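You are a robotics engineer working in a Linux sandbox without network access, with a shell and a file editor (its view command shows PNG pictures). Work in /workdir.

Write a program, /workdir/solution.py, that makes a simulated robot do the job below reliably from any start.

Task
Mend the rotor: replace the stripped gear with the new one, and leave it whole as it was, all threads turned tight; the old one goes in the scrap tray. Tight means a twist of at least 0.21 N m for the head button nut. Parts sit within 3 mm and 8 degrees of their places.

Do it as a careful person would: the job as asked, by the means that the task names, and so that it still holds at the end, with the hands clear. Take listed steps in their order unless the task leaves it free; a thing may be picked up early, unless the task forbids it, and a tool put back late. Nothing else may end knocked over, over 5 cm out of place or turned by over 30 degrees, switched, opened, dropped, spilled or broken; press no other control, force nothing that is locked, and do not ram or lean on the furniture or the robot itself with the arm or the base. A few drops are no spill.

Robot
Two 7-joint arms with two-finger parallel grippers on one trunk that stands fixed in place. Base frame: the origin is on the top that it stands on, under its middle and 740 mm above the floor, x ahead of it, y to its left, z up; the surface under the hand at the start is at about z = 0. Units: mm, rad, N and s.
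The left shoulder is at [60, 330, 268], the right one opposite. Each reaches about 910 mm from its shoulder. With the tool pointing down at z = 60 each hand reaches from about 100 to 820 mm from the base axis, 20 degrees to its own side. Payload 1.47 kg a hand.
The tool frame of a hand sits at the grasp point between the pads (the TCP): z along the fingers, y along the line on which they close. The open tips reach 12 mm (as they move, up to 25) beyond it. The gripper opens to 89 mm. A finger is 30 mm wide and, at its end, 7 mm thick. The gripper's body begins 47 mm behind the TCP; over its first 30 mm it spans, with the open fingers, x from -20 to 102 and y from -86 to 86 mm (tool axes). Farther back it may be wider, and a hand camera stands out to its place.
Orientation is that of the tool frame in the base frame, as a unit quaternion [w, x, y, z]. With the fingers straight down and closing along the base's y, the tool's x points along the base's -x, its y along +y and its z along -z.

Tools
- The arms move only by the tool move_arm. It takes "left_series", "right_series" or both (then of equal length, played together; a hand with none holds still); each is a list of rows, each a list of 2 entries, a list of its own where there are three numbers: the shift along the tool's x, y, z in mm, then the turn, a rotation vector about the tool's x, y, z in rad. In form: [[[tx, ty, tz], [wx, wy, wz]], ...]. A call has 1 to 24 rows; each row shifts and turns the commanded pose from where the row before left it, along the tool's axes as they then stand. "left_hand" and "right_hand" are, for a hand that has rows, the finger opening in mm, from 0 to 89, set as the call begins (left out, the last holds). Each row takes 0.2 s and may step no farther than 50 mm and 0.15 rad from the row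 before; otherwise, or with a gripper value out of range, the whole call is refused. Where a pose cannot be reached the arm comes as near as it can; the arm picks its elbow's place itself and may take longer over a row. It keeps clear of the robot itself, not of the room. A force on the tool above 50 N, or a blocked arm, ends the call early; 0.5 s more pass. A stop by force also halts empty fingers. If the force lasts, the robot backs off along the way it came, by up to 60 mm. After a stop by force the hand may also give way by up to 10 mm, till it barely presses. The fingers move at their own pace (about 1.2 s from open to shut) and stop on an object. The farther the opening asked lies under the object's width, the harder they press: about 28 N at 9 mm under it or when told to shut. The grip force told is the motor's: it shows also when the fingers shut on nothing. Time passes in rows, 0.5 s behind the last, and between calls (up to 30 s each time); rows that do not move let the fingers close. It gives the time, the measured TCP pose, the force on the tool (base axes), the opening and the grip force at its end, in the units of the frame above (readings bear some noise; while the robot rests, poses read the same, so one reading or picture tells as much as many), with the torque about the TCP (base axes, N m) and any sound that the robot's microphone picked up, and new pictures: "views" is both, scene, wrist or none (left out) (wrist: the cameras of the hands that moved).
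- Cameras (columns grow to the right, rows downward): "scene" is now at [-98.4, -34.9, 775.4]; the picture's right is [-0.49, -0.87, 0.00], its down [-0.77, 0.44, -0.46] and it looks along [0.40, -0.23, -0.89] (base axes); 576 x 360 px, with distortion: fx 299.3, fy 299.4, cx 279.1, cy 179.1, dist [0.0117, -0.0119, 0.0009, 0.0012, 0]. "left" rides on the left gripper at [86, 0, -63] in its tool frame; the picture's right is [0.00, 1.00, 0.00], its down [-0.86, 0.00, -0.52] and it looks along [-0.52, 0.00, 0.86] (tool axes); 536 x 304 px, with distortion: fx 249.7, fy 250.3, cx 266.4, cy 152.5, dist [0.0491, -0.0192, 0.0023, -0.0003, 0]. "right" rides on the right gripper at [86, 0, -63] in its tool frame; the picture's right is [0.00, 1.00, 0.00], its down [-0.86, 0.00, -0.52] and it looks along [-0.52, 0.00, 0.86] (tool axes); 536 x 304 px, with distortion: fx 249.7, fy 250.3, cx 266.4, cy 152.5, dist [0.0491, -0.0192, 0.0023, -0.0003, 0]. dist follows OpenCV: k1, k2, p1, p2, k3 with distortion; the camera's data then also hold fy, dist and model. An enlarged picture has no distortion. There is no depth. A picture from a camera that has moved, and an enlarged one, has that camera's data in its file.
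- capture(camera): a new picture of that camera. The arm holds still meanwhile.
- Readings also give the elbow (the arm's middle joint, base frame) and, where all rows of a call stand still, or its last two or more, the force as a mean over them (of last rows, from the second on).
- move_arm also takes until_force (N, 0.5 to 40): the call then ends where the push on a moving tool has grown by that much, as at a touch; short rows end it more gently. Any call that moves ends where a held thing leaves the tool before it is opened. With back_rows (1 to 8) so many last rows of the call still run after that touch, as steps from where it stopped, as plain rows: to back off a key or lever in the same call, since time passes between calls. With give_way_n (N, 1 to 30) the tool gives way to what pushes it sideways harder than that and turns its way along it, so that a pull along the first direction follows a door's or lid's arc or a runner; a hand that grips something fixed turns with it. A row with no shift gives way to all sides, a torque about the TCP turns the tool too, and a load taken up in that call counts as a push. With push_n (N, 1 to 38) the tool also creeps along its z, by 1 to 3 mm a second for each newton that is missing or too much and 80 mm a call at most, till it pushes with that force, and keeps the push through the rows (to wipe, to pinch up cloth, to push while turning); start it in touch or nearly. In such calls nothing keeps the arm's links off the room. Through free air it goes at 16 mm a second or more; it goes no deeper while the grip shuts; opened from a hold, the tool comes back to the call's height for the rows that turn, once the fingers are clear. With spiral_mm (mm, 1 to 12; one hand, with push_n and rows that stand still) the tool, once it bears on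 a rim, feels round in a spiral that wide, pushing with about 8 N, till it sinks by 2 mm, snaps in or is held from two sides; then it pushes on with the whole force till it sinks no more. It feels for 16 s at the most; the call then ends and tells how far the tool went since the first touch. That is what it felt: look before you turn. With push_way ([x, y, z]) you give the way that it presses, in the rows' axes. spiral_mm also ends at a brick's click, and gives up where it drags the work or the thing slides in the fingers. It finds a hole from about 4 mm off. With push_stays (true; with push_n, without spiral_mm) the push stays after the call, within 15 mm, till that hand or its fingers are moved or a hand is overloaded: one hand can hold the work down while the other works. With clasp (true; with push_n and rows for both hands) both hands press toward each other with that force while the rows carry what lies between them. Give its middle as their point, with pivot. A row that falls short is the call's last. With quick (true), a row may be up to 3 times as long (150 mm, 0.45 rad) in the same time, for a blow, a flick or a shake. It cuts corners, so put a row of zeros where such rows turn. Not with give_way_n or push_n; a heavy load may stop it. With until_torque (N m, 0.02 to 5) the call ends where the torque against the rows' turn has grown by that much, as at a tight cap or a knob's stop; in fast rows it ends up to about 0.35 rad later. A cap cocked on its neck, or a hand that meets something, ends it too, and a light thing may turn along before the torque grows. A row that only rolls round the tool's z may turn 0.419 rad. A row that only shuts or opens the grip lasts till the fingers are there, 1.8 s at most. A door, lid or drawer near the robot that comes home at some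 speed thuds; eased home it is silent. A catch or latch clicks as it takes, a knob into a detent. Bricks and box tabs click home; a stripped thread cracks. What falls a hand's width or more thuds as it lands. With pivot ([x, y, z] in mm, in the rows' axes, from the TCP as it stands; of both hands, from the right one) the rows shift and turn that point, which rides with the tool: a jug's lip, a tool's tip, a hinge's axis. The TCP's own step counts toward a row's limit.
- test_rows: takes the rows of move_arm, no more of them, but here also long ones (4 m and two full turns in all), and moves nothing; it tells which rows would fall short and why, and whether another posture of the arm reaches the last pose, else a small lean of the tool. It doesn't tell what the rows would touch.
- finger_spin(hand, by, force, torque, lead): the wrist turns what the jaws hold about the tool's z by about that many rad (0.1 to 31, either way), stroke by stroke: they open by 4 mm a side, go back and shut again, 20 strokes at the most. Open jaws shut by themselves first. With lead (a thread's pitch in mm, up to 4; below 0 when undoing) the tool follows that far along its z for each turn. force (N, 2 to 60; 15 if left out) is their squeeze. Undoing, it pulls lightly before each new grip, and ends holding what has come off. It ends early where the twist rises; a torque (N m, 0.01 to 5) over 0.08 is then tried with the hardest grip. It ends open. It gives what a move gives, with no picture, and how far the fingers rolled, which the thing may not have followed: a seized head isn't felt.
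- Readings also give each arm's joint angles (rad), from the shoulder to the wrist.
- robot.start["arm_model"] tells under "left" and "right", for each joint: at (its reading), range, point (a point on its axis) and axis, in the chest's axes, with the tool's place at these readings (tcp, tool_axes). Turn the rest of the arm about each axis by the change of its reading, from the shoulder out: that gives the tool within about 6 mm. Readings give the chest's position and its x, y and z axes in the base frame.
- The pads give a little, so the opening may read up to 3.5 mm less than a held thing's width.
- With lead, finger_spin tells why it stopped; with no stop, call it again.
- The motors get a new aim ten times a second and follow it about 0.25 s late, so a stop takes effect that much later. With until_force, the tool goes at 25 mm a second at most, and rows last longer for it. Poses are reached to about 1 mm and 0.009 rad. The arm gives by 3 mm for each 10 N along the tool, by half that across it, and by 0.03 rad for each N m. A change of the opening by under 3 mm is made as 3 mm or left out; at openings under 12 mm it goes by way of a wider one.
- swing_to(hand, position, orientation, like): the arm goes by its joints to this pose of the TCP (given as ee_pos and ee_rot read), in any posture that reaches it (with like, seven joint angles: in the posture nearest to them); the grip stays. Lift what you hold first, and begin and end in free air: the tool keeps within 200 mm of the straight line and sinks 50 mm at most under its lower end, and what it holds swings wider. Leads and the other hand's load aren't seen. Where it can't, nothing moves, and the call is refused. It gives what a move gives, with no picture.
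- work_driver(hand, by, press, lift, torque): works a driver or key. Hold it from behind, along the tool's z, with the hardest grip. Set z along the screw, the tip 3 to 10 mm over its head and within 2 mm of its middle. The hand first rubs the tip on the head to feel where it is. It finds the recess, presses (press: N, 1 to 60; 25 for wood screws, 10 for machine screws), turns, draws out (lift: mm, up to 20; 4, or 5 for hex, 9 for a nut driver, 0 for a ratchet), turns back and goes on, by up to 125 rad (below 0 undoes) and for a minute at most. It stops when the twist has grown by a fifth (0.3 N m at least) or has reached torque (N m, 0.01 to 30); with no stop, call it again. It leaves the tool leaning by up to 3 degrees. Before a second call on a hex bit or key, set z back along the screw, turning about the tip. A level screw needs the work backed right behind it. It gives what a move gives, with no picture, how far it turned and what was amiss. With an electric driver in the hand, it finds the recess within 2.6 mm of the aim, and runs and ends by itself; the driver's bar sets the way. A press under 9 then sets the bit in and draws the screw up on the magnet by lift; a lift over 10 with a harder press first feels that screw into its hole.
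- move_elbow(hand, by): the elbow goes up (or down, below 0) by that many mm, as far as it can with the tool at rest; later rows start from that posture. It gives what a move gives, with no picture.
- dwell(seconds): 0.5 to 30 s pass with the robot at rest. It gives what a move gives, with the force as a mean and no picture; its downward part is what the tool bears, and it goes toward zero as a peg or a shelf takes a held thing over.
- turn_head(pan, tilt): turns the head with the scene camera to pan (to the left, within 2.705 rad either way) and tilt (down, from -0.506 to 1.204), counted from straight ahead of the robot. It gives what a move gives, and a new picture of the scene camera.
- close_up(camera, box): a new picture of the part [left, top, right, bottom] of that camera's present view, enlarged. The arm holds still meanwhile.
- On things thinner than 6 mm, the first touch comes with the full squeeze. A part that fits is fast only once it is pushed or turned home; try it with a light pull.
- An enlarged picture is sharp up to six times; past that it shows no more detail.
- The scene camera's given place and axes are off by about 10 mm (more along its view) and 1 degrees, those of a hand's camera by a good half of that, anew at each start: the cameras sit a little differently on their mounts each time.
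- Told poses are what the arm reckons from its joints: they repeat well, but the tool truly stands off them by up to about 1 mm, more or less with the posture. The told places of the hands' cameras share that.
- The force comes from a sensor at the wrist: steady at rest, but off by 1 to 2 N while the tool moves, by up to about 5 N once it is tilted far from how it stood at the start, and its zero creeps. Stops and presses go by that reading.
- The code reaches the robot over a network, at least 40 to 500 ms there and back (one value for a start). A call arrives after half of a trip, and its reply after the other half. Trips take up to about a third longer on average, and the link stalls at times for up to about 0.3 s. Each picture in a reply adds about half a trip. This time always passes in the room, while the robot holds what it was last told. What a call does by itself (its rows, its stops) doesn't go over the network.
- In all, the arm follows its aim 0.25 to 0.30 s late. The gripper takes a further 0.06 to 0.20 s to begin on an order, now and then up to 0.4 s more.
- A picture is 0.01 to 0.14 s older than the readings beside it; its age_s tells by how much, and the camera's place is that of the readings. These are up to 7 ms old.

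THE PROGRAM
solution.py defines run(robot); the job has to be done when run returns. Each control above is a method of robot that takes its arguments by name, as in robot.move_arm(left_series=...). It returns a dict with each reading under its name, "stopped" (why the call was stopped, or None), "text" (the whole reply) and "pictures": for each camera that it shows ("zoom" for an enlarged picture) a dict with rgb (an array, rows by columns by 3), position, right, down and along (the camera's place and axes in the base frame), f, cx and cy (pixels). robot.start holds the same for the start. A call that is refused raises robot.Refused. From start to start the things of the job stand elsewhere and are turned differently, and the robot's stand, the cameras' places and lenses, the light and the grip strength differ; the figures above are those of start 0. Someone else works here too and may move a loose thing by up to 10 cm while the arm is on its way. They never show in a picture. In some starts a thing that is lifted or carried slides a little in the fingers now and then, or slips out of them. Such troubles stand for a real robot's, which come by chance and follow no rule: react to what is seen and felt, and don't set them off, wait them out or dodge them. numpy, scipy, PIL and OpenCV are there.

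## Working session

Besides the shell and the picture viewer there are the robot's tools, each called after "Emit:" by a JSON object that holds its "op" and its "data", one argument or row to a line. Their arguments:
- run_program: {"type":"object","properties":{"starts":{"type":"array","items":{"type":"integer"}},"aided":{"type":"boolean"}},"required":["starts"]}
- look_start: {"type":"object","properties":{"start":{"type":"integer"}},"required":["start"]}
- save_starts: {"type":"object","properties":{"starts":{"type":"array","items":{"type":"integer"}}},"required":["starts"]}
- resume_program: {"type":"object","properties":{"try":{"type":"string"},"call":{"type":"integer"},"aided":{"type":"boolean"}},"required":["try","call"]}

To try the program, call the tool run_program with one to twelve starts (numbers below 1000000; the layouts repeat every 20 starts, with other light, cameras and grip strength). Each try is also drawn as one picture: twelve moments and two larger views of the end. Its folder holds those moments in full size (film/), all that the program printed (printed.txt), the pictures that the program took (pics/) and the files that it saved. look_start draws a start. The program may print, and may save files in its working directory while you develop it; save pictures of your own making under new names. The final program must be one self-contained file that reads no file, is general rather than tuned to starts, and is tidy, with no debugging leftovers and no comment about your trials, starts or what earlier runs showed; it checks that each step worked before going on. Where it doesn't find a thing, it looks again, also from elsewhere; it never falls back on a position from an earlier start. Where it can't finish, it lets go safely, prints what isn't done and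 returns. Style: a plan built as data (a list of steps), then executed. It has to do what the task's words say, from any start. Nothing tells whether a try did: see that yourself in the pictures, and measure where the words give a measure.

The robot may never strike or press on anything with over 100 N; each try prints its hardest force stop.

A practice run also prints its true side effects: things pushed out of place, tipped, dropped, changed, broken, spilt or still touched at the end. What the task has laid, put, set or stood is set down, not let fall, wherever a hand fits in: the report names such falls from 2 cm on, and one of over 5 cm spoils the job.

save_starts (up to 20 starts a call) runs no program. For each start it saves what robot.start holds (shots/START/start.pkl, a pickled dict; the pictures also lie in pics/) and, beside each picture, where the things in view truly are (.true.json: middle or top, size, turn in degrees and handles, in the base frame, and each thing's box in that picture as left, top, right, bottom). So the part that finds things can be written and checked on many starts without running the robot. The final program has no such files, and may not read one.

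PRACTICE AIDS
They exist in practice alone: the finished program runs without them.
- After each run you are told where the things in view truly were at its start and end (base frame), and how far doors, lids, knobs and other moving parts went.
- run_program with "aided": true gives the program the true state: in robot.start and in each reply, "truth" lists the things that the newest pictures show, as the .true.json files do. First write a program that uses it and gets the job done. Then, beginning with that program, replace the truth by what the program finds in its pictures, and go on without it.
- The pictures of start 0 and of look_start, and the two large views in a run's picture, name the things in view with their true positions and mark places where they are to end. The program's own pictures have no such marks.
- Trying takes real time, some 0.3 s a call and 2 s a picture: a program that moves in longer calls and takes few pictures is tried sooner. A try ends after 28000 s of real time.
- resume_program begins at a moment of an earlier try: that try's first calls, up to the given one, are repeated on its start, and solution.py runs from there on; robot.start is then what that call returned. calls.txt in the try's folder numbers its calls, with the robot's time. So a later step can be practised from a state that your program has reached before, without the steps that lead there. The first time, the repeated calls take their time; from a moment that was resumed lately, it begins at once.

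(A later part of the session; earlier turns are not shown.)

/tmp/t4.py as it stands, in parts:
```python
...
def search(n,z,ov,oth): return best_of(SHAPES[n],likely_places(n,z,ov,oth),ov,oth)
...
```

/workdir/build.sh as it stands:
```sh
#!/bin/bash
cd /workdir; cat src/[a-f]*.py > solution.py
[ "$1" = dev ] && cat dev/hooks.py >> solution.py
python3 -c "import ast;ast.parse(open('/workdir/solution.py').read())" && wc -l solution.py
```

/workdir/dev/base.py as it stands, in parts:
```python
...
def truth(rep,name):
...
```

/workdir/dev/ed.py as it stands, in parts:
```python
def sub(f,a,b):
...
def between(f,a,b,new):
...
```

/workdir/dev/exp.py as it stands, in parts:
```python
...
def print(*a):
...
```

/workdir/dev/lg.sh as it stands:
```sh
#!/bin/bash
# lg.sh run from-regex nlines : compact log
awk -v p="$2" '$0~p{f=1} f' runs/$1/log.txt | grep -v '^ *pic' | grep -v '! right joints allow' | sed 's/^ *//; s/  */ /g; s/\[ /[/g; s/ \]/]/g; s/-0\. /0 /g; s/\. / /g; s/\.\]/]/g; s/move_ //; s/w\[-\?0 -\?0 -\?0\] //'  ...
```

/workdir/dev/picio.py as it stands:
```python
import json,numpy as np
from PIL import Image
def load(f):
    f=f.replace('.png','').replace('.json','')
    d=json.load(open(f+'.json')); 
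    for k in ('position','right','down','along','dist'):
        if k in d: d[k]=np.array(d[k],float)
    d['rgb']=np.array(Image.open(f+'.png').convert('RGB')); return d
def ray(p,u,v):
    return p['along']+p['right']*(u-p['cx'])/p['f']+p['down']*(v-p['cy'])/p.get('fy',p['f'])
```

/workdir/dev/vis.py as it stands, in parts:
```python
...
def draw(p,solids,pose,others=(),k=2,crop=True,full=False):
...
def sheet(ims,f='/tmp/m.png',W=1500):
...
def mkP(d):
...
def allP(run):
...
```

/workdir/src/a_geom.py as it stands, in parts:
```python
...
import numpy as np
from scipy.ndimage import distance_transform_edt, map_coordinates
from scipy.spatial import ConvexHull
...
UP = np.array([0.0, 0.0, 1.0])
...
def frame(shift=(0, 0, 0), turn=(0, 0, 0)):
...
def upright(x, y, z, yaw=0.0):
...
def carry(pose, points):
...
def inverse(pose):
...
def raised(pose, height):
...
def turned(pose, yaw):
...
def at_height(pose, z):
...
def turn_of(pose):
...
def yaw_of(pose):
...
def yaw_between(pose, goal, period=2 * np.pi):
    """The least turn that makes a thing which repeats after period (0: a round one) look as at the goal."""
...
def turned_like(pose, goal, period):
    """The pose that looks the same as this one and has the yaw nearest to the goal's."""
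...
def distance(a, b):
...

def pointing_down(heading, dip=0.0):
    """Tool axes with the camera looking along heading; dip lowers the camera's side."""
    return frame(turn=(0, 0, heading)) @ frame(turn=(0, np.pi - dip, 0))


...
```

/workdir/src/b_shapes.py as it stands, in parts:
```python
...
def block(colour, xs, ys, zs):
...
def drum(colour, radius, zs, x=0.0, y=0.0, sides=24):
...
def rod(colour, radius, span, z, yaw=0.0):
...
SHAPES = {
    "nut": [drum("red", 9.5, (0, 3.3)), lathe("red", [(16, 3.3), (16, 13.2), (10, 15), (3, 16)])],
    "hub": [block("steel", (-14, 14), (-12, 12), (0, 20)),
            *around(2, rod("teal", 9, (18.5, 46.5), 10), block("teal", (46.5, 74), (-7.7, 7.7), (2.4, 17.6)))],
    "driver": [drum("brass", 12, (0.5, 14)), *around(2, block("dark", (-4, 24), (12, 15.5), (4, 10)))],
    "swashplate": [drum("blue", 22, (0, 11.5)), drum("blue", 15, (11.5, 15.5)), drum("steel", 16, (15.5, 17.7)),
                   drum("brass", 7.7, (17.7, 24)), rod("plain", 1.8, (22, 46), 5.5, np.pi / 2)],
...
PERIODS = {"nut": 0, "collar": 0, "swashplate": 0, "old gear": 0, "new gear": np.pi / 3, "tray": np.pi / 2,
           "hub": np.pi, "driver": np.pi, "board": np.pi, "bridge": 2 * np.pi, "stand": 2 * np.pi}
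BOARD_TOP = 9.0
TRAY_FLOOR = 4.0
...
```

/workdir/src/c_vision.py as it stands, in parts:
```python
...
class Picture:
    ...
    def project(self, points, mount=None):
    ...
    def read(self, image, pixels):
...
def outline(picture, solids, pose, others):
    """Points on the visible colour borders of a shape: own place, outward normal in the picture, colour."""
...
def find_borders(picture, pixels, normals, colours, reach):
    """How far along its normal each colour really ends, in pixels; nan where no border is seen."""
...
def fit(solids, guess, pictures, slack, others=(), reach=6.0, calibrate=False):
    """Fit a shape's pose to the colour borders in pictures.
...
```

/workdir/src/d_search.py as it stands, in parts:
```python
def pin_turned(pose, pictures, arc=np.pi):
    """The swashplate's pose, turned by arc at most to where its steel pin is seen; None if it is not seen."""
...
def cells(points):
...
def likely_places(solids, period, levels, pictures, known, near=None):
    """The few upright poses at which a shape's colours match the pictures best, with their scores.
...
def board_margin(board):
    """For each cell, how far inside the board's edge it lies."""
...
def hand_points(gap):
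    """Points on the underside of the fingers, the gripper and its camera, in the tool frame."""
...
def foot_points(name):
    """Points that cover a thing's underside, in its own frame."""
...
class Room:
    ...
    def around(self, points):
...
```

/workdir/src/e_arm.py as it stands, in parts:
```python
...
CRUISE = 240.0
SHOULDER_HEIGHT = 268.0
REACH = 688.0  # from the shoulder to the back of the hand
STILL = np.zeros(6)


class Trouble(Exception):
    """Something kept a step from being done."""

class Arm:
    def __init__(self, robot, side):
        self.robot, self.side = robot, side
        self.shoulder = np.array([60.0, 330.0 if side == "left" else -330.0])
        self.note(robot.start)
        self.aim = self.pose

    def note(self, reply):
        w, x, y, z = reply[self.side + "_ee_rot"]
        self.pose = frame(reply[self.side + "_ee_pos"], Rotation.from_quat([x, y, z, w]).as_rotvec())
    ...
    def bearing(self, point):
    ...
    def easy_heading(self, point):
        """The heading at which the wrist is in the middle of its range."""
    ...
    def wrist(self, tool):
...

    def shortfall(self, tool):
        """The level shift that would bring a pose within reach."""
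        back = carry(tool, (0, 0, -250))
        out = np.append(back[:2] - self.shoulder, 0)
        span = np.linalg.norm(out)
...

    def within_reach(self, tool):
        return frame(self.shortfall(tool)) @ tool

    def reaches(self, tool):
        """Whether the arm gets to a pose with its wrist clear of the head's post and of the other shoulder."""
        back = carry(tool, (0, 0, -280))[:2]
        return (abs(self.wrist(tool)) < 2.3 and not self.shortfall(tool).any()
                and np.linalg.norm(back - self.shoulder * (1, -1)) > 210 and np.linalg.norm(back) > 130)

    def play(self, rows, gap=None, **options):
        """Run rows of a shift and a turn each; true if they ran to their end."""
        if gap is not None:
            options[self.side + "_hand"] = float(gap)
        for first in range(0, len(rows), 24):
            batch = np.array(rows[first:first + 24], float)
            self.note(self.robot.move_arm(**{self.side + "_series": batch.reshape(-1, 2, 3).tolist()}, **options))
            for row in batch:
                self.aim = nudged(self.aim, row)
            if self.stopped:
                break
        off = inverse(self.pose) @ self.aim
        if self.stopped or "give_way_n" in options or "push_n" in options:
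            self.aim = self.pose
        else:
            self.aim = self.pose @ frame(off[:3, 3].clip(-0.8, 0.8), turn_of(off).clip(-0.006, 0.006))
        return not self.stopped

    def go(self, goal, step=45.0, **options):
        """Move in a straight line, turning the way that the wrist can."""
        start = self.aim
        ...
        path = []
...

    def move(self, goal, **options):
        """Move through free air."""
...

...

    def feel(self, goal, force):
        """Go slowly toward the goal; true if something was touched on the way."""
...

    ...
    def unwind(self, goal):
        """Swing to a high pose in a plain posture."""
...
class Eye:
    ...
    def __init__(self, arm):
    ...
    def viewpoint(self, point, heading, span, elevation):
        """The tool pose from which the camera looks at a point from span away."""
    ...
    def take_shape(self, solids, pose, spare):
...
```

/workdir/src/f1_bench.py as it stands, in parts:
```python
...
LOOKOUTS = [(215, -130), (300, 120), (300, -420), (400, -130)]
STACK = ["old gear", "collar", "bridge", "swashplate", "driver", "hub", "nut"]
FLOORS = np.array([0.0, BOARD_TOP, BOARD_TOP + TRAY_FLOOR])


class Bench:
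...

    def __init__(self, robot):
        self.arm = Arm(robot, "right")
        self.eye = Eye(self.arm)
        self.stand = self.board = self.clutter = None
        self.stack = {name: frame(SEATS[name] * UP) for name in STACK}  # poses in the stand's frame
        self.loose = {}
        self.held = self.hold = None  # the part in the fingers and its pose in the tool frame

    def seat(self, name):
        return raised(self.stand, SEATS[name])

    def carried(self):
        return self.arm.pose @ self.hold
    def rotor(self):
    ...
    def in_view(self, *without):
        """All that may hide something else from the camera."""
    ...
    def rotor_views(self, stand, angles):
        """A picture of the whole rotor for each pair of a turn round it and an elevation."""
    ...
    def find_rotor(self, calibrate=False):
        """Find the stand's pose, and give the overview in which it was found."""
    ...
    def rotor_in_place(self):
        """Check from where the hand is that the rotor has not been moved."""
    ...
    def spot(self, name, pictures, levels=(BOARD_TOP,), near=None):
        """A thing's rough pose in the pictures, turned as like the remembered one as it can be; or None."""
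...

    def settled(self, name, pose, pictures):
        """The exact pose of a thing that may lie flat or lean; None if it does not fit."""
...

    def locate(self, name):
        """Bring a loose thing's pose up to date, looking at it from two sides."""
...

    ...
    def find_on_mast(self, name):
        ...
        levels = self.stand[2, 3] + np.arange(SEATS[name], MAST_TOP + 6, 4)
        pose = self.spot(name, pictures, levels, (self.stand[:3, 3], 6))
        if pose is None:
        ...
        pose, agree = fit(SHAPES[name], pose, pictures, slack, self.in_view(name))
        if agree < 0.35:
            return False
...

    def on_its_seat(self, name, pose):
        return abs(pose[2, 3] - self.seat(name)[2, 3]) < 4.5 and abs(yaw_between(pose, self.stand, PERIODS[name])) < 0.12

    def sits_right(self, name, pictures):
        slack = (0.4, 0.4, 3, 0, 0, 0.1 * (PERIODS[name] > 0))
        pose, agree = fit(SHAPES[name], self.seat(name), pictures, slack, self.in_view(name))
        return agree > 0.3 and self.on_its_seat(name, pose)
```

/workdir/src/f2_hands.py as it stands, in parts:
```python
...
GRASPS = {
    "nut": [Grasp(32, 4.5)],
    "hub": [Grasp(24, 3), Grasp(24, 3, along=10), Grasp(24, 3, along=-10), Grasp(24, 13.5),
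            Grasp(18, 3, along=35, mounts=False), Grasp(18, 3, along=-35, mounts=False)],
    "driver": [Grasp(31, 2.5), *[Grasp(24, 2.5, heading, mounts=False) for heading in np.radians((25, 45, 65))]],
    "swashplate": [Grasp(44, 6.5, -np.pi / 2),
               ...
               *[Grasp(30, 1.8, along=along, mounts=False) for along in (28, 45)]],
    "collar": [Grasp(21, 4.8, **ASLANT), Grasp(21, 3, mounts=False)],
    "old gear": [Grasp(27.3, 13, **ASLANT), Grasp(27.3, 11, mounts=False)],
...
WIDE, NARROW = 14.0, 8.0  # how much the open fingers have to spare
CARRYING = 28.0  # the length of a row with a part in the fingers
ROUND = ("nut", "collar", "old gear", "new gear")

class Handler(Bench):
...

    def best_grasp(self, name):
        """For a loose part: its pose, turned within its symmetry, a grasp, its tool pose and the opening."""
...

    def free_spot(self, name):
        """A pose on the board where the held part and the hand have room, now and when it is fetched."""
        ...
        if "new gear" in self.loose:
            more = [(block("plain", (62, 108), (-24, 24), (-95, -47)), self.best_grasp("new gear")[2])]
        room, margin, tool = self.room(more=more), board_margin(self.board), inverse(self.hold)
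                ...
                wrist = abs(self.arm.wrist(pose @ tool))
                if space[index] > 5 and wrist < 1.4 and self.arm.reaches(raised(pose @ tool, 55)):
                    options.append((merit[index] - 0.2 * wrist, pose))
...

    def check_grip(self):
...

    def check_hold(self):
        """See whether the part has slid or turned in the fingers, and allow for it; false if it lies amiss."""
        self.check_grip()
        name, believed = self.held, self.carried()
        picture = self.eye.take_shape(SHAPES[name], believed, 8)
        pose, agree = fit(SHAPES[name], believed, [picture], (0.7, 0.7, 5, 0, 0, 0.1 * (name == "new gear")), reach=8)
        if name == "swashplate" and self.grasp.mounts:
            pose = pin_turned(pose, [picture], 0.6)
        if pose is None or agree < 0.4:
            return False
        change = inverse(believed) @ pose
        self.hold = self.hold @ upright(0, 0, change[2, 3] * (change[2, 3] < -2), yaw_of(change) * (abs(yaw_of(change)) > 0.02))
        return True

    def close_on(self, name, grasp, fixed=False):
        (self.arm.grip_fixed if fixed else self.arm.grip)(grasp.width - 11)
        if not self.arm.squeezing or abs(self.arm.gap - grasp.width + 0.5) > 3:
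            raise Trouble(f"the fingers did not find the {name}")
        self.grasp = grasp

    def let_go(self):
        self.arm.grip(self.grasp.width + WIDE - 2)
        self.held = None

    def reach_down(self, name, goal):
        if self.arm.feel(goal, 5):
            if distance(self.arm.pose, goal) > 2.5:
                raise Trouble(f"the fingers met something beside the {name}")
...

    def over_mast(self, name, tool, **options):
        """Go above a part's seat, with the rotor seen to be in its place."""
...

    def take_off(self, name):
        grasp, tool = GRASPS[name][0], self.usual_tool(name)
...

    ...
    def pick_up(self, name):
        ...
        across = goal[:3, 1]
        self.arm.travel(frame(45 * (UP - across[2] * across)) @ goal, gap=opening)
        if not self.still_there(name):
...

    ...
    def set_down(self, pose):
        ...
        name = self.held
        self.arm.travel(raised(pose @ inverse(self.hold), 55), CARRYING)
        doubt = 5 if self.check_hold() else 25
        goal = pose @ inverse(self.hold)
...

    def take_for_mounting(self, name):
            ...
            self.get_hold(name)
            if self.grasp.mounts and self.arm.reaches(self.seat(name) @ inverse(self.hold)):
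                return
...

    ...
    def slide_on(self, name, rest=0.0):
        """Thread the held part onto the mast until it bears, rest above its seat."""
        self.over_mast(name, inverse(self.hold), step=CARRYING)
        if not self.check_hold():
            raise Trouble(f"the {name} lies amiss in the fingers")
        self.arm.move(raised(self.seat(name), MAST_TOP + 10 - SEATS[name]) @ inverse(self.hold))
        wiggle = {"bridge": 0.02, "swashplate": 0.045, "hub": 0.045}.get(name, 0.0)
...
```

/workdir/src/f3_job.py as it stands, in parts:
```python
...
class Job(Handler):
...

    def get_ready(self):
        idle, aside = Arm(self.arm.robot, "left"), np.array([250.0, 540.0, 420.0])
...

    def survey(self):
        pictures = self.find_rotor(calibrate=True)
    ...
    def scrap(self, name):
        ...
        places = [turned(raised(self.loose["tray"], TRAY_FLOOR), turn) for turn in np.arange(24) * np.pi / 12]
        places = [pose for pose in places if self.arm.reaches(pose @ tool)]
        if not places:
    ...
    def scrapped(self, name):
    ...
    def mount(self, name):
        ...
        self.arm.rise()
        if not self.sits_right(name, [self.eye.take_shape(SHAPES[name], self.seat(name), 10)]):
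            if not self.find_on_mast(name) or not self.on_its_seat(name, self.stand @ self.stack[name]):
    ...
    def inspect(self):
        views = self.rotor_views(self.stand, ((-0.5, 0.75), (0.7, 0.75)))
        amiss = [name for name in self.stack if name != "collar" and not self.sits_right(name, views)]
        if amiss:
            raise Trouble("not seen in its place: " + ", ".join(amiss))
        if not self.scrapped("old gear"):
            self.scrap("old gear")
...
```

```bash
cd /workdir; python3 - <<'E'
import pickle,re
o=pickle.load(open('runs/020_start14/out.pkl','rb'))
print(o[0][6][:600]); print(o[0][7]); 
R=[300,300,300,300,270,240,220,200,190,180,170,160,150,140,130,120,110,100,90,80]
rows={}
for p,name,d,z,dip,turn,text,_ in o:
    m=re.search(r'row (\d+): ([^;]*)',text)
    s='ok' if not m else f"{R[int(m.group(1))-1]}{''.join(w[0] for w in m.group(2).split()[-2:])}"+('!' if int(m.group(1))<5 else '')
    rows.setdefault((name,d,z,dip),[]).append(s)
for k,v in rows.items(): print(k,*v)
print(set(re.findall(r'row \d+: ([^;]*)',' '.join(x[6] for x in o))))
E
```

```text
right hand would fall short: row 13, 14, 15, 16, 17, 18, 19, 20 (row 13: the arm would meet the other arm; short by 7.0 mm and 0.0 rad; no clear posture reaches the last pose from here)
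['stopped', 'text', 'right hand would fall short', 'truth', 'pictures']
('L', -75, 40, 0) 150oa 150oa 160rb 150oa 150oa
('L', -75, 237, 0) 150oa 190oa 160oa 200oa 160oa
('L', -75, 237, -0.19) 160oa 190oa 150oa 170oa 150oa
('L', -75, 40, 0.56) 120rb 150rb 220oa 270oa 300rb!
('L', -45, 40, 0) 110oa 150rb 120rb 170rb 120oa
('L', -45, 237, 0) 100oa 140oa 140oa 140oa 150oa
('L', -45, 237, -0.19) 130oa 150oa 140oa 100oa 110oa
('L', -45, 40, 0.56) 110rb 140rb 160rb 220oa 240oa
('L', -10, 40, 0) 300is! 300is! 300is! 300is! 300is!
('L', -10, 237, 0) 300is! 300is! 300is! 300is! 300is!
('L', -10, 237, -0.19) 300is! 120oa 140oa 100oa 300is!
('L', -10, 40, 0.56) 300is! 300is! 300is! 300is! 300is!
('H', -30, 40, 0) ok 100rb 100rb 90rb ok
('H', -30, 237, 0) ok ok ok ok ok
('H', -30, 237, -0.19) ok ok ok ok ok
('H', -30, 40, 0.56) ok 100rb 120rb 130rb 170rb
('H', 0, 40, 0) ok 80rb 110rb 90rb 110rb
('H', 0, 237, 0) ok ok ok ok ok
('H', 0, 237, -0.19) ok ok ok ok ok
('H', 0, 40, 0.56) ok 90rb 110rb 110rb 160rb
('H', 30, 40, 0) 80rb ok 100rb 110rb ok
('H', 30, 237, 0) ok ok ok ok ok
('H', 30, 237, -0.19) ok ok ok ok ok
('H', 30, 40, 0.56) 80rb ok 110oa 220oa 110rb
('R', 0, 40, 0) 160ts 160ts 160ts 160ts 160ts
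('R', 0, 237, 0) 140rb 100rb 80rb 110rb 130rb
('R', 0, 237, -0.19) 140rb 120rb 110rb 120rb 130rb
('R', 0, 40, 0.56) 150rb 120rb 80rb 120rb 150rb
('R', 45, 40, 0) 160ts 160ts 160ts 160ts 160ts
('R', 45, 237, 0) 140rb 100rb 90rb 110rb 130rb
('R', 45, 237, -0.19) 140rb 120rb 120rb 120rb 130rb
('R', 45, 40, 0.56) 150rb 120rb 80rb 110rb 140rb
{'the arm is stretched', "the arm would meet the robot's body", 'joint 2, 4 at its end (1 is at the shoulder)', 'the arm would meet the other arm'}
```

```bash
cd /workdir; cat > /tmp/a.py <<'E'
exec(open('/workdir/dev/vis.py').read())
from collections import defaultdict
R=defaultdict(list)
for run in sorted(os.listdir('/workdir/runs')):
    if not run.startswith(('017','018')): continue
    for f in sorted(glob.glob(f'/workdir/runs/{run}/p[0-9]*.pkl')):
        d=pickle.load(open(f,'rb'))
        if d['label'][-1:]!=['check_hold']: continue
        p=mkP(d); n=p.state['held']; B=p.tool@p.state['hold']; G=p.truth[n]; te=p.tool[:3,:3].T@(G[:3,3]-B[:3,3])
        up=(G-B)[2,3]; row=[]
        for sl in ((.7,.7,5),(2,2,5),(3,3,5)):
            pose,a=fit(SHAPES[n],B,[p],(*sl,0,0,.1*(n=='new gear')),reach=8)
            e=pose[:3,3]-G[:3,3]; row+=[a,np.hypot(*e[:2]),e[2]]
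        R[n].append([np.hypot(*(G-B)[:2,3]),-up]+row)
for n,v in R.items():
    v=np.array(v); print(n,len(v)); print('  mean',v.mean(0).round(2)); print('  min ',v.min(0).round(2)); print('  max ',v.max(0).round(2))
E
python3 /tmp/a.py; dev/lg.sh 018_start13 "> pick_up swash" 60 170 | grep -v "close_up\|^fit" | sed -n 8,32p
```

```text
nut 25
  mean [0.79 0.46 0.98 0.73 0.59 0.98 0.86 0.77 0.98 0.91 0.82]
  min  [ 0.21 -0.94  0.64  0.16 -0.99  0.74  0.18 -1.38  0.74  0.12 -1.43]
  max  [3.08 4.13 1.   2.97 5.14 1.   2.93 6.52 1.   3.96 7.42]
hub 26
  mean [0.76 0.11 0.85 1.04 0.33 0.86 1.1  0.5  0.86 1.11 0.52]
  min  [ 0.28 -1.57  0.59  0.17 -1.32  0.65  0.25 -0.91  0.68  0.26 -0.88]
  max  [2.3  3.12 0.92 2.45 2.2  0.93 2.84 1.95 0.93 2.85 2.06]
driver 26
  mean [ 0.65 -0.01  0.84  0.71 -0.85  0.84  0.81 -0.84  0.84  0.85 -0.83]
  min  [ 0.2  -1.65  0.65  0.21 -2.32  0.7   0.19 -2.15  0.69  0.17 -2.2 ]
  max  [1.73 3.57 0.94 2.88 0.98 0.92 2.95 0.91 0.92 2.95 1.01]
swashplate 26
  mean [0.67 1.72 0.67 0.69 2.39 0.69 1.22 1.54 0.68 1.36 1.35]
  min  [ 0.07 -0.97  0.47  0.08  1.34  0.57  0.43  0.39  0.51  0.45 -0.02]
  max  [2.42 4.7  0.77 2.41 3.53 0.78 2.08 2.77 0.78 2.76 2.75]
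bridge 39
  mean [1.06 1.69 0.48 1.07 1.89 0.52 1.19 1.81 0.53 1.33 1.68]
  min  [ 0.14 -1.06  0.21  0.09 -1.12  0.2   0.23 -1.98  0.26  0.23 -1.74]
  max  [2.05 7.34 0.7  2.26 7.79 0.7  2.8  6.48 0.7  3.1  5.98]
collar 25
  mean [ 0.81 -0.01  0.84  0.76 -0.72  0.87  1.34 -1.06  0.89  2.04 -1.37]
  min  [ 0.17 -1.01  0.53  0.13 -1.67  0.53  0.14 -2.18  0.77  0.38 -2.76]
  max  [ 1.94  0.96  1.    1.78  0.02  1.    2.77 -0.07  1.    3.78 -0.08]
old gear 13
  mean [ 1.04  0.4   0.71  1.37 -0.12  0.83  1.91  0.32  0.83  2.01  0.37]
  min  [ 0.36 -0.62  0.45  0.34 -0.68  0.68  0.77 -0.61  0.69  1.02 -0.6 ]
  max  [3.09 1.47 0.84 2.91 0.38 0.89 3.02 1.18 0.92 3.09 1.28]
new gear 26
  mean [ 0.77  0.24  0.78  0.96 -0.32  0.79  1.46 -0.1   0.79  1.57 -0.06]
  min  [ 0.19 -1.1   0.6   0.2  -1.32  0.61  0.52 -1.14  0.6   0.54 -1.14]
  max  [2.57 1.34 0.94 2.58 0.75 0.92 2.86 1.05 0.92 3.12 1.15]
> settled swashplate [384.1 -40.6 11.1 -30.1 0]
< settled [384.1 -40.6 13 -30.5 0] 
< locate [384.1 -40.6 13 -30.5 0] err [0.1 -0.2 4] -0.5
> best_grasp swashplate
< best_grasp ([384.1 -40.6 13 -30.5 0],G44,[384.1 -40.6 43.5 59.5 180],58.0) 
#267 t579.8 n6 d[-37.1 9.8 -8.3] w[-0.06 -0.19 0.59] {'right_hand': 58.0} p[384.5, -40.6, 240.9] F[0.4, 0.0, -0.7] Mz-0.02 gap58.4/0.0 q7 -0.213 
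#268 t581.6 n4 d[0 0 151.6] {'right_hand': 58.0} p[384.4, -40.3, 88.6] F[0.9, 0.5, -0.9] Mz0.0 gap58.4/0.2 q7 -0.443 
> still_there swashplate
< still_there True [384.1 -40.6 13 -30.5 0] err [0.1 -0.2 4] -0.5
> reach_down swashplate [384.1 -40.6 43.5 59.5 180]
#270 t585.1 n1 d[0 0 45] {'until_force': 5} p[384.5, -40.6, 43.1] F[0.0, 0.6, -0.6] Mz-0.02 gap58.4/0.1 q7 -0.567 
> still_there swashplate
< still_there True [384.1 -40.6 13 -30.5 0] err [0.1 -0.2 4] -0.5
#272 t587.4 n1 d[0 0 0] {'right_hand': 33.0} p[384.4, -40.6, 43.6] F[0.1, 0.4, -0.4] Mz-0.01 gap43.9/26.7 q7 -0.565 
#273 t588.7 n2 d[0 0 -20] p[384.4, -40.5, 63.2] F[0.5, 0.4, -1.7] Mz-0.01 gap43.9/27.3 q7 -0.51 
~ swashplate [384 -41.4 28 -30] tilt 1
DRIFT swashplate [-0.9 0.1 4.6] tilt 1 yaw 0
< pick_up held swashplate [384.3 -40.6 32.6 -30.3 0] err [0.3 0.8 4.6] -0.3
< get_hold held swashplate [384.3 -40.6 32.6 -30.3 0] err [0.3 0.8 4.6] -0.3
< take_for_mounting held swashplate [384.3 -40.6 32.6 -30.3 0] err [0.3 0.8 4.6] -0.3
> slide_on swashplate
> over_mast swashplate [0 0.1 30.6 90 179.7]
#274 t591.0 n7 d[0 0 -176.5] p[383.7, -40.9, 240.2] F[0.2, 0.4, -1.4] Mz-0.01 gap43.9/26.5 q7 -0.202 
~ swashplate [384 -41.4 205 -30] tilt 1
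DRIFT swashplate [-0.1 0.5 4.6] tilt 1 yaw 0
```

```bash
cd /workdir; cat > /tmp/a.py <<'E'
exec(open('/workdir/dev/vis.py').read())
A=allP('018_start13')
ims=[]
for p in A:
    h=p.state['held']
    if p.label[-1:]==['check_hold'] and h in('swashplate',): ims.append(draw(p,SHAPES[h],p.truth[h],k=1,full=True))
    elif p.label[-1:]==['locate'] and 'mount' in p.label and 'swashplate' in p.state['loose'] and 'bridge' in p.state['stack']: ims.append(draw(p,SHAPES['swashplate'],p.truth['swashplate'],k=2,full=True))
    elif p.label[-1:]==['still_there'] and 'swashplate' in p.state['loose'] and 'bridge' in p.state['stack']: ims.append(draw(p,SHAPES['swashplate'],p.truth['swashplate'],k=1,full=False))
    elif p.label[-1:]==['inspect'] : ims.append(draw(p,SHAPES['swashplate'],p.truth['swashplate'],k=4,full=False))
sheet(ims,W=1200)
E
python3 /tmp/a.py
```

```text
(no output)
```

View /tmp/m.png

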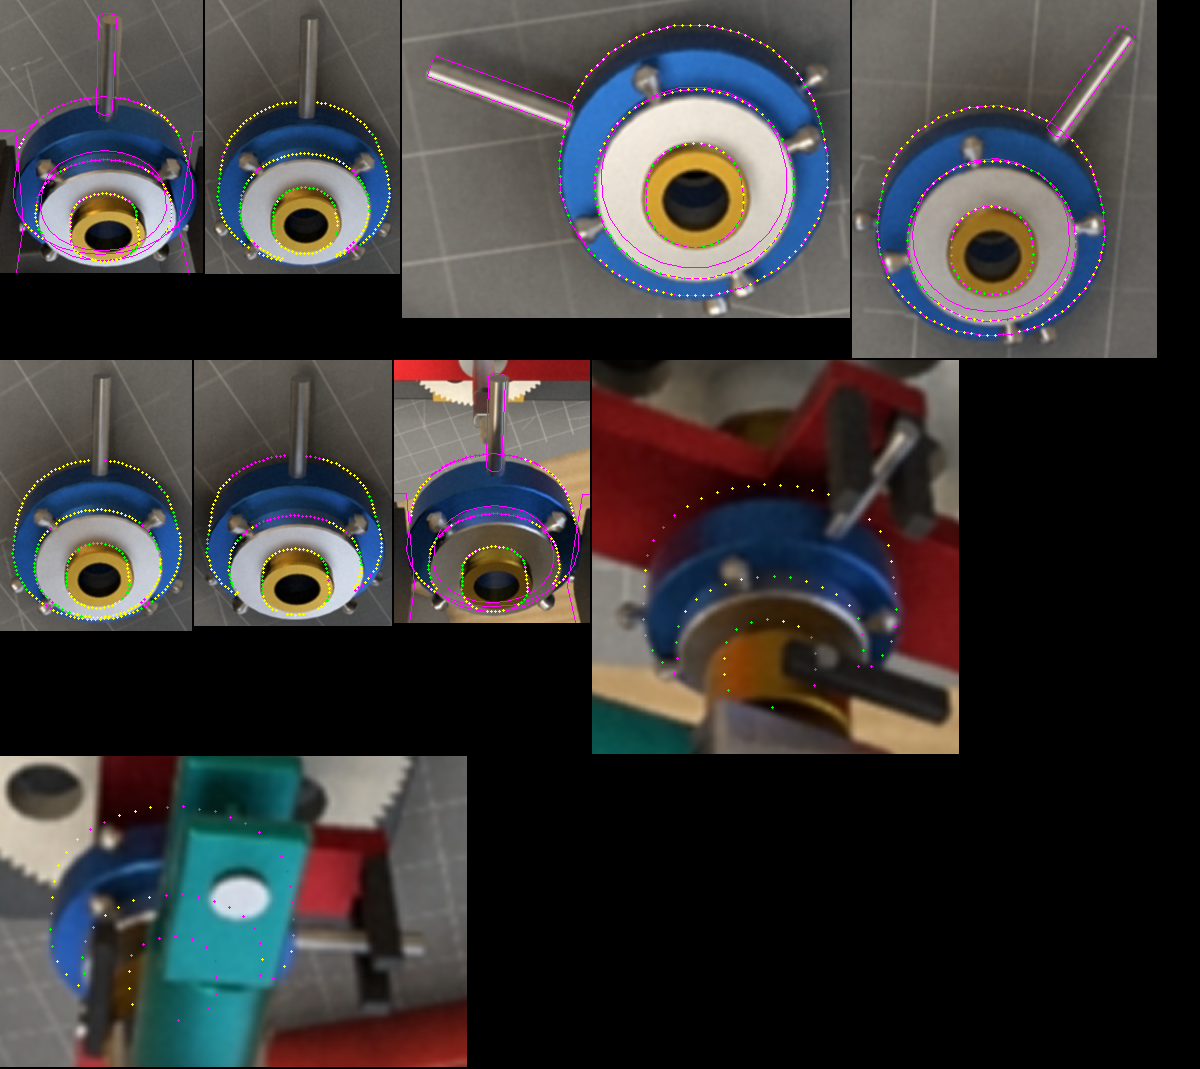

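```bash
cd /workdir; cat > dev/dims.py <<'E'
exec(open('/workdir/dev/vis.py').read())
import random
name=sys.argv[1]
M={'swashplate':(lambda a,b,c,d,e,f,g,h,i:[drum("blue", a, (b, c)), drum("blue", d, (c, e)), drum("steel", f, (e, g)),drum("brass", h, (g, i)), rod("plain", 1.8, (22, 46), 5.5, np.pi / 2)],[22,0,11.5,15,15.5,16,17.7,7.7,24]),
 'bridge':(lambda L,W,z0,H,r,t,x,hr,w,y:[block("red", (-w, w), (W, y), (z0, H)), block("red", (-L, L), (-W, W), (z0, H)),drum("steel", r, (H, t)), block("plain", (-8, 8), (y-.5, 40), (0, 34)),*around(2, drum("hole", hr, (H, H+.1), x=x, sides=12))],[76,15,0,9.7,12,14,67,3,8,36.5])}
mk,x=M[name]; x=np.array(x,float)
data=[]
for run in sorted(os.listdir('/workdir/runs')):
    if not run.startswith(('017','018')): continue
    for f in sorted(glob.glob(f'/workdir/runs/{run}/p[0-9]*.pkl')):
        d=pickle.load(open(f,'rb')); l=d['label'][-1]; st=d['state']
        if name not in d['fresh'] or d['raw'][name]['tilt']>1: continue
        G=d['truth'][name]
        if l not in('check_hold','still_there','locate'): continue
        p=mkP(d); c=p.project(G[:3,3]+10*UP)
        if (l=='check_hold' and st['held']==name) or (l!='check_hold' and name in st['loose'] and np.abs(c-p.size/2).max()<(130 if l=='still_there' else 50)): data.append((p,G,l))
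random.seed(1); random.shuffle(data); data=data[:60]; print(len(data))
def poses(x):
    S=mk(*x); return [fit(S,G,[p],(1,1,.25,0,0,.02*(name=='bridge')),reach=4)[0] for p,G,l in data]
def score(x,PS):
    S=mk(*x); out=[]
    for (p,G,l),T in zip(data,PS):
        pts,n,c=outline(p,S,T,[]); k=p.focal/distance(p.told,T)
        if len(pts)<8: continue
        m=find_borders(p,p.project(carry(T,pts)),n,c,max(3,int(2.5*k)))/k
        out.append(np.nan_to_num(np.exp(-(m/.8)**2)).mean())
    return np.mean(out)
for it in range(4):
    PS=poses(x); s=score(x,PS); print(it,round(s,3),x.round(1),flush=True)
    for k in range(len(x)):
        for sg in (1,-1):
            moved=False
            for _ in range(4):
                y=x.copy(); y[k]+=sg*(.6 if it<2 else .3); t=score(y,PS)
                if t>s+3e-4: x,s,moved=y,t,True
                else: break
            if moved: break
print(round(s,3),x.round(1))
E
(timeout 560 python3 dev/dims.py swashplate > /tmp/d1.txt 2>&1 &  timeout 560 python3 dev/dims.py bridge > /tmp/d2.txt 2>&1; wait); cat /tmp/d1.txt /tmp/d2.txt
```

```text
60
0 0.664 [22.   0.  11.5 15.  15.5 16.  17.7  7.7 24. ]
1 0.758 [22.   0.6 12.1 15.  15.5 16.  17.7  8.3 21.6]
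2 0.769 [22.   0.6 12.1 15.  16.1 16.  17.7  8.3 21.6]
3 0.788 [22.   0.6 12.1 15.  16.1 16.3 17.7  8.  21.9]
0.799 [22.   0.6 12.1 15.  16.7 16.3 17.7  8.  21.9]
60
0 0.66 [76.  15.   0.   9.7 12.  14.  67.   3.   8.  36.5]
1 0.687 [76.  15.   0.   9.1 12.  14.  67.6  3.   8.6 35.9]
2 0.687 [76.  15.   0.   9.1 12.  14.  67.6  3.   8.6 35.9]
3 0.705 [76.  15.   0.   8.8 12.  14.3 67.3  3.   8.6 35.9]
0.705 [76.  15.   0.   8.8 12.  14.3 67.3  3.   8.6 35.9]
```

```bash
cd /workdir; cat > /tmp/e.py <<'E'
import sys; sys.path.insert(0,'/workdir/dev')
from ed import *
between('src/b_shapes.py','    "swashplate": [drum','    "collar": [','''    "swashplate": [drum("blue", 22, (0.7, 12)), drum("blue", 15, (12, 16.6)), drum("steel", 16.3, (16.6, 17.9)),
                   drum("brass", 8, (17.9, 22.3)), rod("plain", 1.8, (22, 46), 5.8, np.pi / 2)],
    "bridge": [block("red", (-8.5, 8.5), (15, 36), (0, 9)), block("red", (-76, 76), (-15, 15), (0, 9)),
               drum("steel", 12, (9, 14)), block("plain", (-8, 8), (36, 40), (0, 34)),
               *around(2, drum("hole", 3, (9, 9.1), x=67.2, sides=12))],
''')
between('src/e_arm.py','    def shortfall(self','    def play(','''    def within_reach(self, tool):
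        """The nearest pose at that height with the arm neither stretched nor crowded by a shoulder."""
        longest = np.sqrt(REACH ** 2 - (carry(tool, (0, 0, -250))[2] - SHOULDER_HEIGHT) ** 2)
        for centre, least, most in ((self.shoulder * (1, -1), ELBOW_ROOM, np.inf), (self.shoulder, 170, longest)):
            out = np.append(carry(tool, (0, 0, -250))[:2] - centre, 0)
            span = np.linalg.norm(out)
            tool = frame(out / span * (np.clip(span, least, most) - span)) @ tool
        return tool

    def strain(self, tool):
        """How far a pose lies outside of what the arm is sure to reach."""
        by_post = max(120 - np.linalg.norm(carry(tool, (0, 0, -150))[:2]), 0)
        return distance(tool, self.within_reach(tool)) + by_post + 300 * max(abs(self.wrist(tool)) - 2.3, 0)

    def manages(self, *goals):
        """Ask the robot whether it could go through these poses."""
        path = [self.aim]
        for goal in goals:
            way = self.line(path[-1], goal, 45)
            path += [way[len(way) // 3], way[2 * len(way) // 3], goal]
        reply = self.robot.test_rows(**{self.side + "_series": rows_along(path).reshape(-1, 2, 3).tolist()})
        return "fall short" not in reply["text"]

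''')
sub('src/e_arm.py','''STILL = np.zeros(6)
''','''ELBOW_ROOM = 220.0  # to be kept from the other shoulder
STILL = np.zeros(6)
''')
sub('src/e_arm.py','''class Arm:
''','''def rows_along(path):
    """The shift and the turn from each pose of a path to the next."""
    moves = [inverse(a) @ b for a, b in zip(path, path[1:])]
    return np.array([np.append(move[:3, 3], turn_of(move)) for move in moves])


class Arm:
''')
between('src/e_arm.py','    def go(self','    def move(','''    def line(self, start, goal, step):
        """Poses along a straight line, turning the way that the wrist can."""
        spin = self.wrist(goal) - self.wrist(start) + self.bearing(goal[:3, 3]) - self.bearing(start[:3, 3])
        lean = turn_of(inverse(start) @ frame(turn=-spin * UP) @ goal)
        count = int(np.ceil(max(distance(start, goal) / step, (abs(spin) + np.linalg.norm(lean)) / 0.14, 1)))
        path = []
        for share in np.linspace(0, 1, count + 1):
            path.append(frame(turn=share * spin * UP) @ start @ frame(turn=share * lean))
            path[-1][:3, 3] = start[:3, 3] + share * (goal[:3, 3] - start[:3, 3])
        return path

    def go(self, goal, step=45.0, by_way_of=(), **options):
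        path = [self.aim]
        for pose in [*by_way_of, goal]:
            path += self.line(path[-1], pose, step)[1:]
        return self.play(rows_along(path), **options)

''')
between('src/e_arm.py','    def move(','    def feel(','''    def move(self, goal, step=45.0, by_way_of=(), gap=None):
        """Move through free air."""
        arrived = self.go(goal, step, by_way_of, gap=gap)
        if arrived and distance(self.pose, goal) > 1.2:
            arrived = self.go(goal, step)
        if not arrived or distance(self.pose, goal) > 6:
            raise Trouble(self.stopped or "a place is out of reach")

    def above(self, tool):
        return self.within_reach(at_height(tool, max(tool[2, 3], CRUISE)))

    def rise(self, step=45.0):
        if self.pose[2, 3] < CRUISE - 10:
            self.move(self.above(self.aim), step)

    def travel(self, goal, gap=None):
        """Go over everything on the table to the goal."""
        self.rise()
        if goal[2, 3] < CRUISE - 10:
            self.move(self.above(goal), gap=gap)
        self.move(goal, gap=gap)

''')
# bench
between('src/f1_bench.py','    def settled(','    def locate(','''    def floor_under(self, pose):
        """The height of what a thing at this place would stand on."""
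        if "tray" in self.loose and 0 < np.abs(carry(inverse(self.loose["tray"]), pose[:3, 3]))[:2].max() < 66:
            return self.loose["tray"][2, 3] + TRAY_FLOOR
        return BOARD_TOP * (board_margin(self.board)[cells(pose[:3, 3])] > 0)

    def settled(self, name, pose, pictures):
        """The exact pose of a thing that may lie flat or lean; None if it does not fit."""
        solids, others, turn = SHAPES[name], self.in_view(name, "tray"), 0.1 * (PERIODS[name] > 0)
        for _ in range(2):
            pose, agree = fit(solids, pose, pictures, (4, 4, 5, 0.15, 0.15, turn), others, reach=8)
        floor = BOARD_TOP if name == "tray" else self.floor_under(pose)
        flat = upright(*pose[:2, 3], floor, yaw_of(pose))
        flat, flat_agree = fit(solids, flat, pictures, (2, 2, 0.7, 0, 0, turn), others, reach=4)
        if flat_agree > agree - 0.12:
            pose, agree = at_height(flat, floor), flat_agree
        if agree < 0.42:
            return None
        return pin_turned(pose, pictures) if name == "swashplate" else pose

''')
sub('src/f1_bench.py','''FLOORS = np.array([0.0, BOARD_TOP, BOARD_TOP + TRAY_FLOOR])
''','')
sub('src/f1_bench.py','and 0 < np.abs(carry','and np.abs(carry')
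between('src/f1_bench.py','        pose = self.spot(name, pictures, levels, (self.stand','        if agree < 0.35:','''        places = likely_places(SHAPES[name], PERIODS[name], levels, pictures, self.in_view(), (self.stand[:3, 3], 6))
        guesses = [turned_like(pose, self.stand, PERIODS[name]) for _, pose in places] + [self.seat(name)]
        slack = (0.7, 0.7, 3, 0, 0, 0.1 * (PERIODS[name] > 0))
        pose, agree = max((fit(SHAPES[name], upright(*self.stand[:2, 3], guess[2, 3], yaw_of(guess)), pictures, slack,
                               self.in_view()) for guess in guesses), key=lambda found: found[1])
''')
between('src/f1_bench.py','    def on_its_seat(',None,'''    def on_its_seat(self, name, pose):
        period = 2 * np.pi if name == "swashplate" else PERIODS[name]
        return abs(pose[2, 3] - self.seat(name)[2, 3]) < 4 and abs(yaw_between(pose, self.stand, period)) < 0.12

    def sits_right(self, name):
        """Check from where the hand is that a part is on its seat."""
        pictures = [self.eye.take_shape(SHAPES[name], self.seat(name), 10)]
        slack = (0.4, 0.4, 3, 0, 0, 0.1 * (PERIODS[name] > 0))
        pose, agree = fit(SHAPES[name], self.seat(name), pictures, slack, self.in_view(name))
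        if name == "swashplate":
            pose = pin_turned(pose, pictures, 0.6)
        return pose is not None and agree > 0.3 and self.on_its_seat(name, pose)


''')
# hands
sub('src/f2_hands.py','''ROUND = (''','''LOW = 52.0  # the height at which a carried part clears all the loose ones
ROUND = (''')
between('src/f2_hands.py','    def best_grasp(','    def free_spot(','''    def serves(self, name, grasp, tool):
        return grasp.mounts and self.arm.strain(self.seat(name) @ tool) < 1

    def ranked_grasps(self, name):
        """Ways to take a loose part, best first: its pose turned within its symmetry, grasp, tool pose, opening."""
        room = self.room(name, *["tray"] * (name == "old gear"))
        turns = np.arange(0, 6.2, PERIODS[name] or np.pi / 12) if name in ROUND else [0]
        floor = min(carry(self.loose[name], solid.points)[:, 2].min() for solid in SHAPES[name])
        options = []
        for (rank, grasp), turn in product(enumerate(GRASPS[name]), turns):
            pose = turned(self.loose[name], turn)
            for tool, spare in product(grasp.tools, (WIDE, NARROW)):
                hand = carry(pose @ tool, hand_points(grasp.width + spare))
                lift = max(floor + 1 - hand[:, 2].min(), 0)
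                goal = raised(pose @ tool, lift)
                cost = (0.3 * rank + 0.6 * (spare == NARROW) + 0.5 * lift + 2 * (not self.serves(name, grasp, tool))
                        + 0.1 * self.arm.strain(goal) + 0.3 * abs(self.arm.wrist(goal))
                        + 0.5 * abs(self.arm.wrist(self.seat(name) @ tool))
                        + 4 * sum(alike(goal, other) for other in self.failed))
                if lift < 6:
                    merit = min(room.around(hand + lift * UP), 7) - cost
                    options.append((merit, pose, grasp, goal, grasp.width + spare))
        return [option[1:] for option in sorted(options, key=lambda option: -option[0])]

    def best_grasp(self, name):
        for pose, grasp, goal, opening in self.ranked_grasps(name)[:16]:
            if self.arm.manages(self.arm.above(self.arm.aim), self.arm.above(goal), raised(goal, 45), goal):
                return pose, grasp, goal, opening
        raise Trouble(f"the {name} is out of reach")

''')
sub('src/a_geom.py','''def pointing_down(''','''def alike(a, b):
    return distance(a, b) < 6 and np.linalg.norm(turn_of(inverse(a) @ b)) < 0.3


def pointing_down(''')
sub('src/f2_hands.py','self.best_grasp("new gear")[2]','self.ranked_grasps("new gear")[0][2]')
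sub('src/f2_hands.py','''                if space[index] > 5 and wrist < 1.4 and self.arm.reaches(raised(pose @ tool, 55)):''','''                crowded = np.linalg.norm(spots[index, :2] - self.arm.shoulder * (1, -1)) < ELBOW_ROOM
                if space[index] > 5 and wrist < 1.4 and not crowded and self.arm.strain(raised(pose @ tool, 55)) < 1:''')
between('src/f2_hands.py','    def check_hold(','    def close_on(','''    def check_hold(self):
        """See whether the part has slid or turned in the fingers, and allow for it; false if it is not made out."""
        self.check_grip()
        name, believed = self.held, self.carried()
        picture = self.eye.take_shape(SHAPES[name], believed, 8)
        pose, agree = fit(SHAPES[name], believed, [picture], (1, 1, 5, 0, 0, 0.1 * (name == "new gear")), reach=8)
        if name == "swashplate" and self.grasp.mounts:
            pose = pin_turned(pose, [picture], 0.6)
        if pose is None or agree < 0.4:
            return False
        slide, turn = pose[2, 3] - believed[2, 3], yaw_between(believed, pose)
        self.hold = self.hold @ upright(0, 0, slide * (slide < -2), turn * (abs(turn) > 0.02))
        return True

    def carry_to(self, goal):
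        """Carry the held part to a tool pose as low as it can pass, so that it would not fall far."""
        room, lifts = self.room(), np.arange(0, 160, 8)
        points = np.concatenate([carry(self.hold, foot_points(self.held)), hand_points(self.arm.gap)])
        path = self.arm.line(self.arm.aim, at_height(goal, self.arm.aim[2, 3]), 20)
        path = [raised(tool, LOW - carry(tool, points)[:, 2].min()) for tool in path]
        tight = [room.around(carry(tool, points) + (lifts[:, None, None] - 8) * UP) < 20 for tool in path]
        heights = maximum_filter1d([(lifts[blocked] + 8).max(initial=0) for blocked in tight], 3)
        heights = np.minimum(np.maximum.accumulate(heights), np.maximum.accumulate(heights[::-1])[::-1])
        path = [raised(tool, height) for tool, height in zip(path, heights)]
        self.arm.move(goal, CARRYING, [path[0], *map(self.arm.within_reach, path[1:-1]), path[-1]])

''')
sub('src/a_geom.py','distance_transform_edt, map_coordinates','distance_transform_edt, map_coordinates, maximum_filter1d')
between('src/f2_hands.py','    def over_mast(','    def take_off(','''    def over_mast(self, name, tool, gap=None):
        """Go above a part's seat, with the rotor seen to be in its place."""
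        for _ in range(3):
            goal = at_height(self.seat(name) @ tool, CRUISE)
            if self.held:
                self.carry_to(goal)
            else:
                self.arm.travel(goal, gap)
            if self.rotor_in_place():
                return
            before = self.stand
            self.find_rotor()
            if distance(before, self.stand) < 1.5:
                return self.arm.travel(goal, gap)

''')
sub('src/f2_hands.py','''        self.arm.travel(raised(pose @ inverse(self.hold), 55), CARRYING)
''','''        self.carry_to(raised(pose @ inverse(self.hold), LOW - BOARD_TOP))
''')
sub('src/f2_hands.py','''            if self.grasp.mounts and self.arm.reaches(self.seat(name) @ inverse(self.hold)):''','''            if self.serves(name, self.grasp, inverse(self.hold)):''')
sub('src/f2_hands.py','''        self.over_mast(name, inverse(self.hold), step=CARRYING)
        if not self.check_hold():
            raise Trouble(f"the {name} lies amiss in the fingers")
''','''        self.over_mast(name, inverse(self.hold))
        self.check_hold()
''')
sub('src/f2_hands.py','self.arm.travel(frame(45 * (UP - across[2] * across)) @ goal, gap=opening)','self.arm.travel(frame(45 * (UP - across[2] * across)) @ goal, opening)')
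# job
between('src/f3_job.py','    def get_ready(','    def survey(','''    def __init__(self, robot):
        super().__init__(robot)
        self.idle = Arm(robot, "left")

    def get_ready(self):
        idle, aside = self.idle, np.array([250.0, 540.0, 420.0])
        idle.move(at_height(idle.aim, max(idle.aim[2, 3], 400)))
        idle.move(frame(aside) @ pointing_down(idle.easy_heading(aside) + idle.wrist(idle.aim)))
        self.arm.move(at_height(self.arm.aim, max(self.arm.aim[2, 3], 400)))
        self.arm.unwind(self.eye.viewpoint(np.array([*LOOKOUTS[0], BOARD_TOP]), np.pi, 480, 1.4))

''')
sub('src/f3_job.py','if self.arm.reaches(pose @ tool)]','if self.arm.strain(pose @ tool) < 1]')
sub('src/f3_job.py','''        if not self.sits_right(name, [self.eye.take_shape(SHAPES[name], self.seat(name), 10)]):''','''        if not self.sits_right(name):''')
between('src/f3_job.py','''        views = self.rotor_views(self.stand, ((-0.5, 0.75)''','''        if not self.scrapped("old gear"):''','''        views = self.rotor_views(self.stand, ((-0.5, 0.75), (0.7, 0.75)))
        if fit(self.rotor(), self.stand, views, (3, 3, 0.5, 0, 0, 0.03))[1] < 0.4:
            raise Trouble("the rotor does not look whole")
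''')
E
python3 /tmp/e.py && ./build.sh dev; grep -n "reaches\|shortfall" src/*.py
```

```text
1541 solution.py
src/d_search.py:152:    """How far points are, sideways, from anything that reaches up to them; below 0 inside it."""
```

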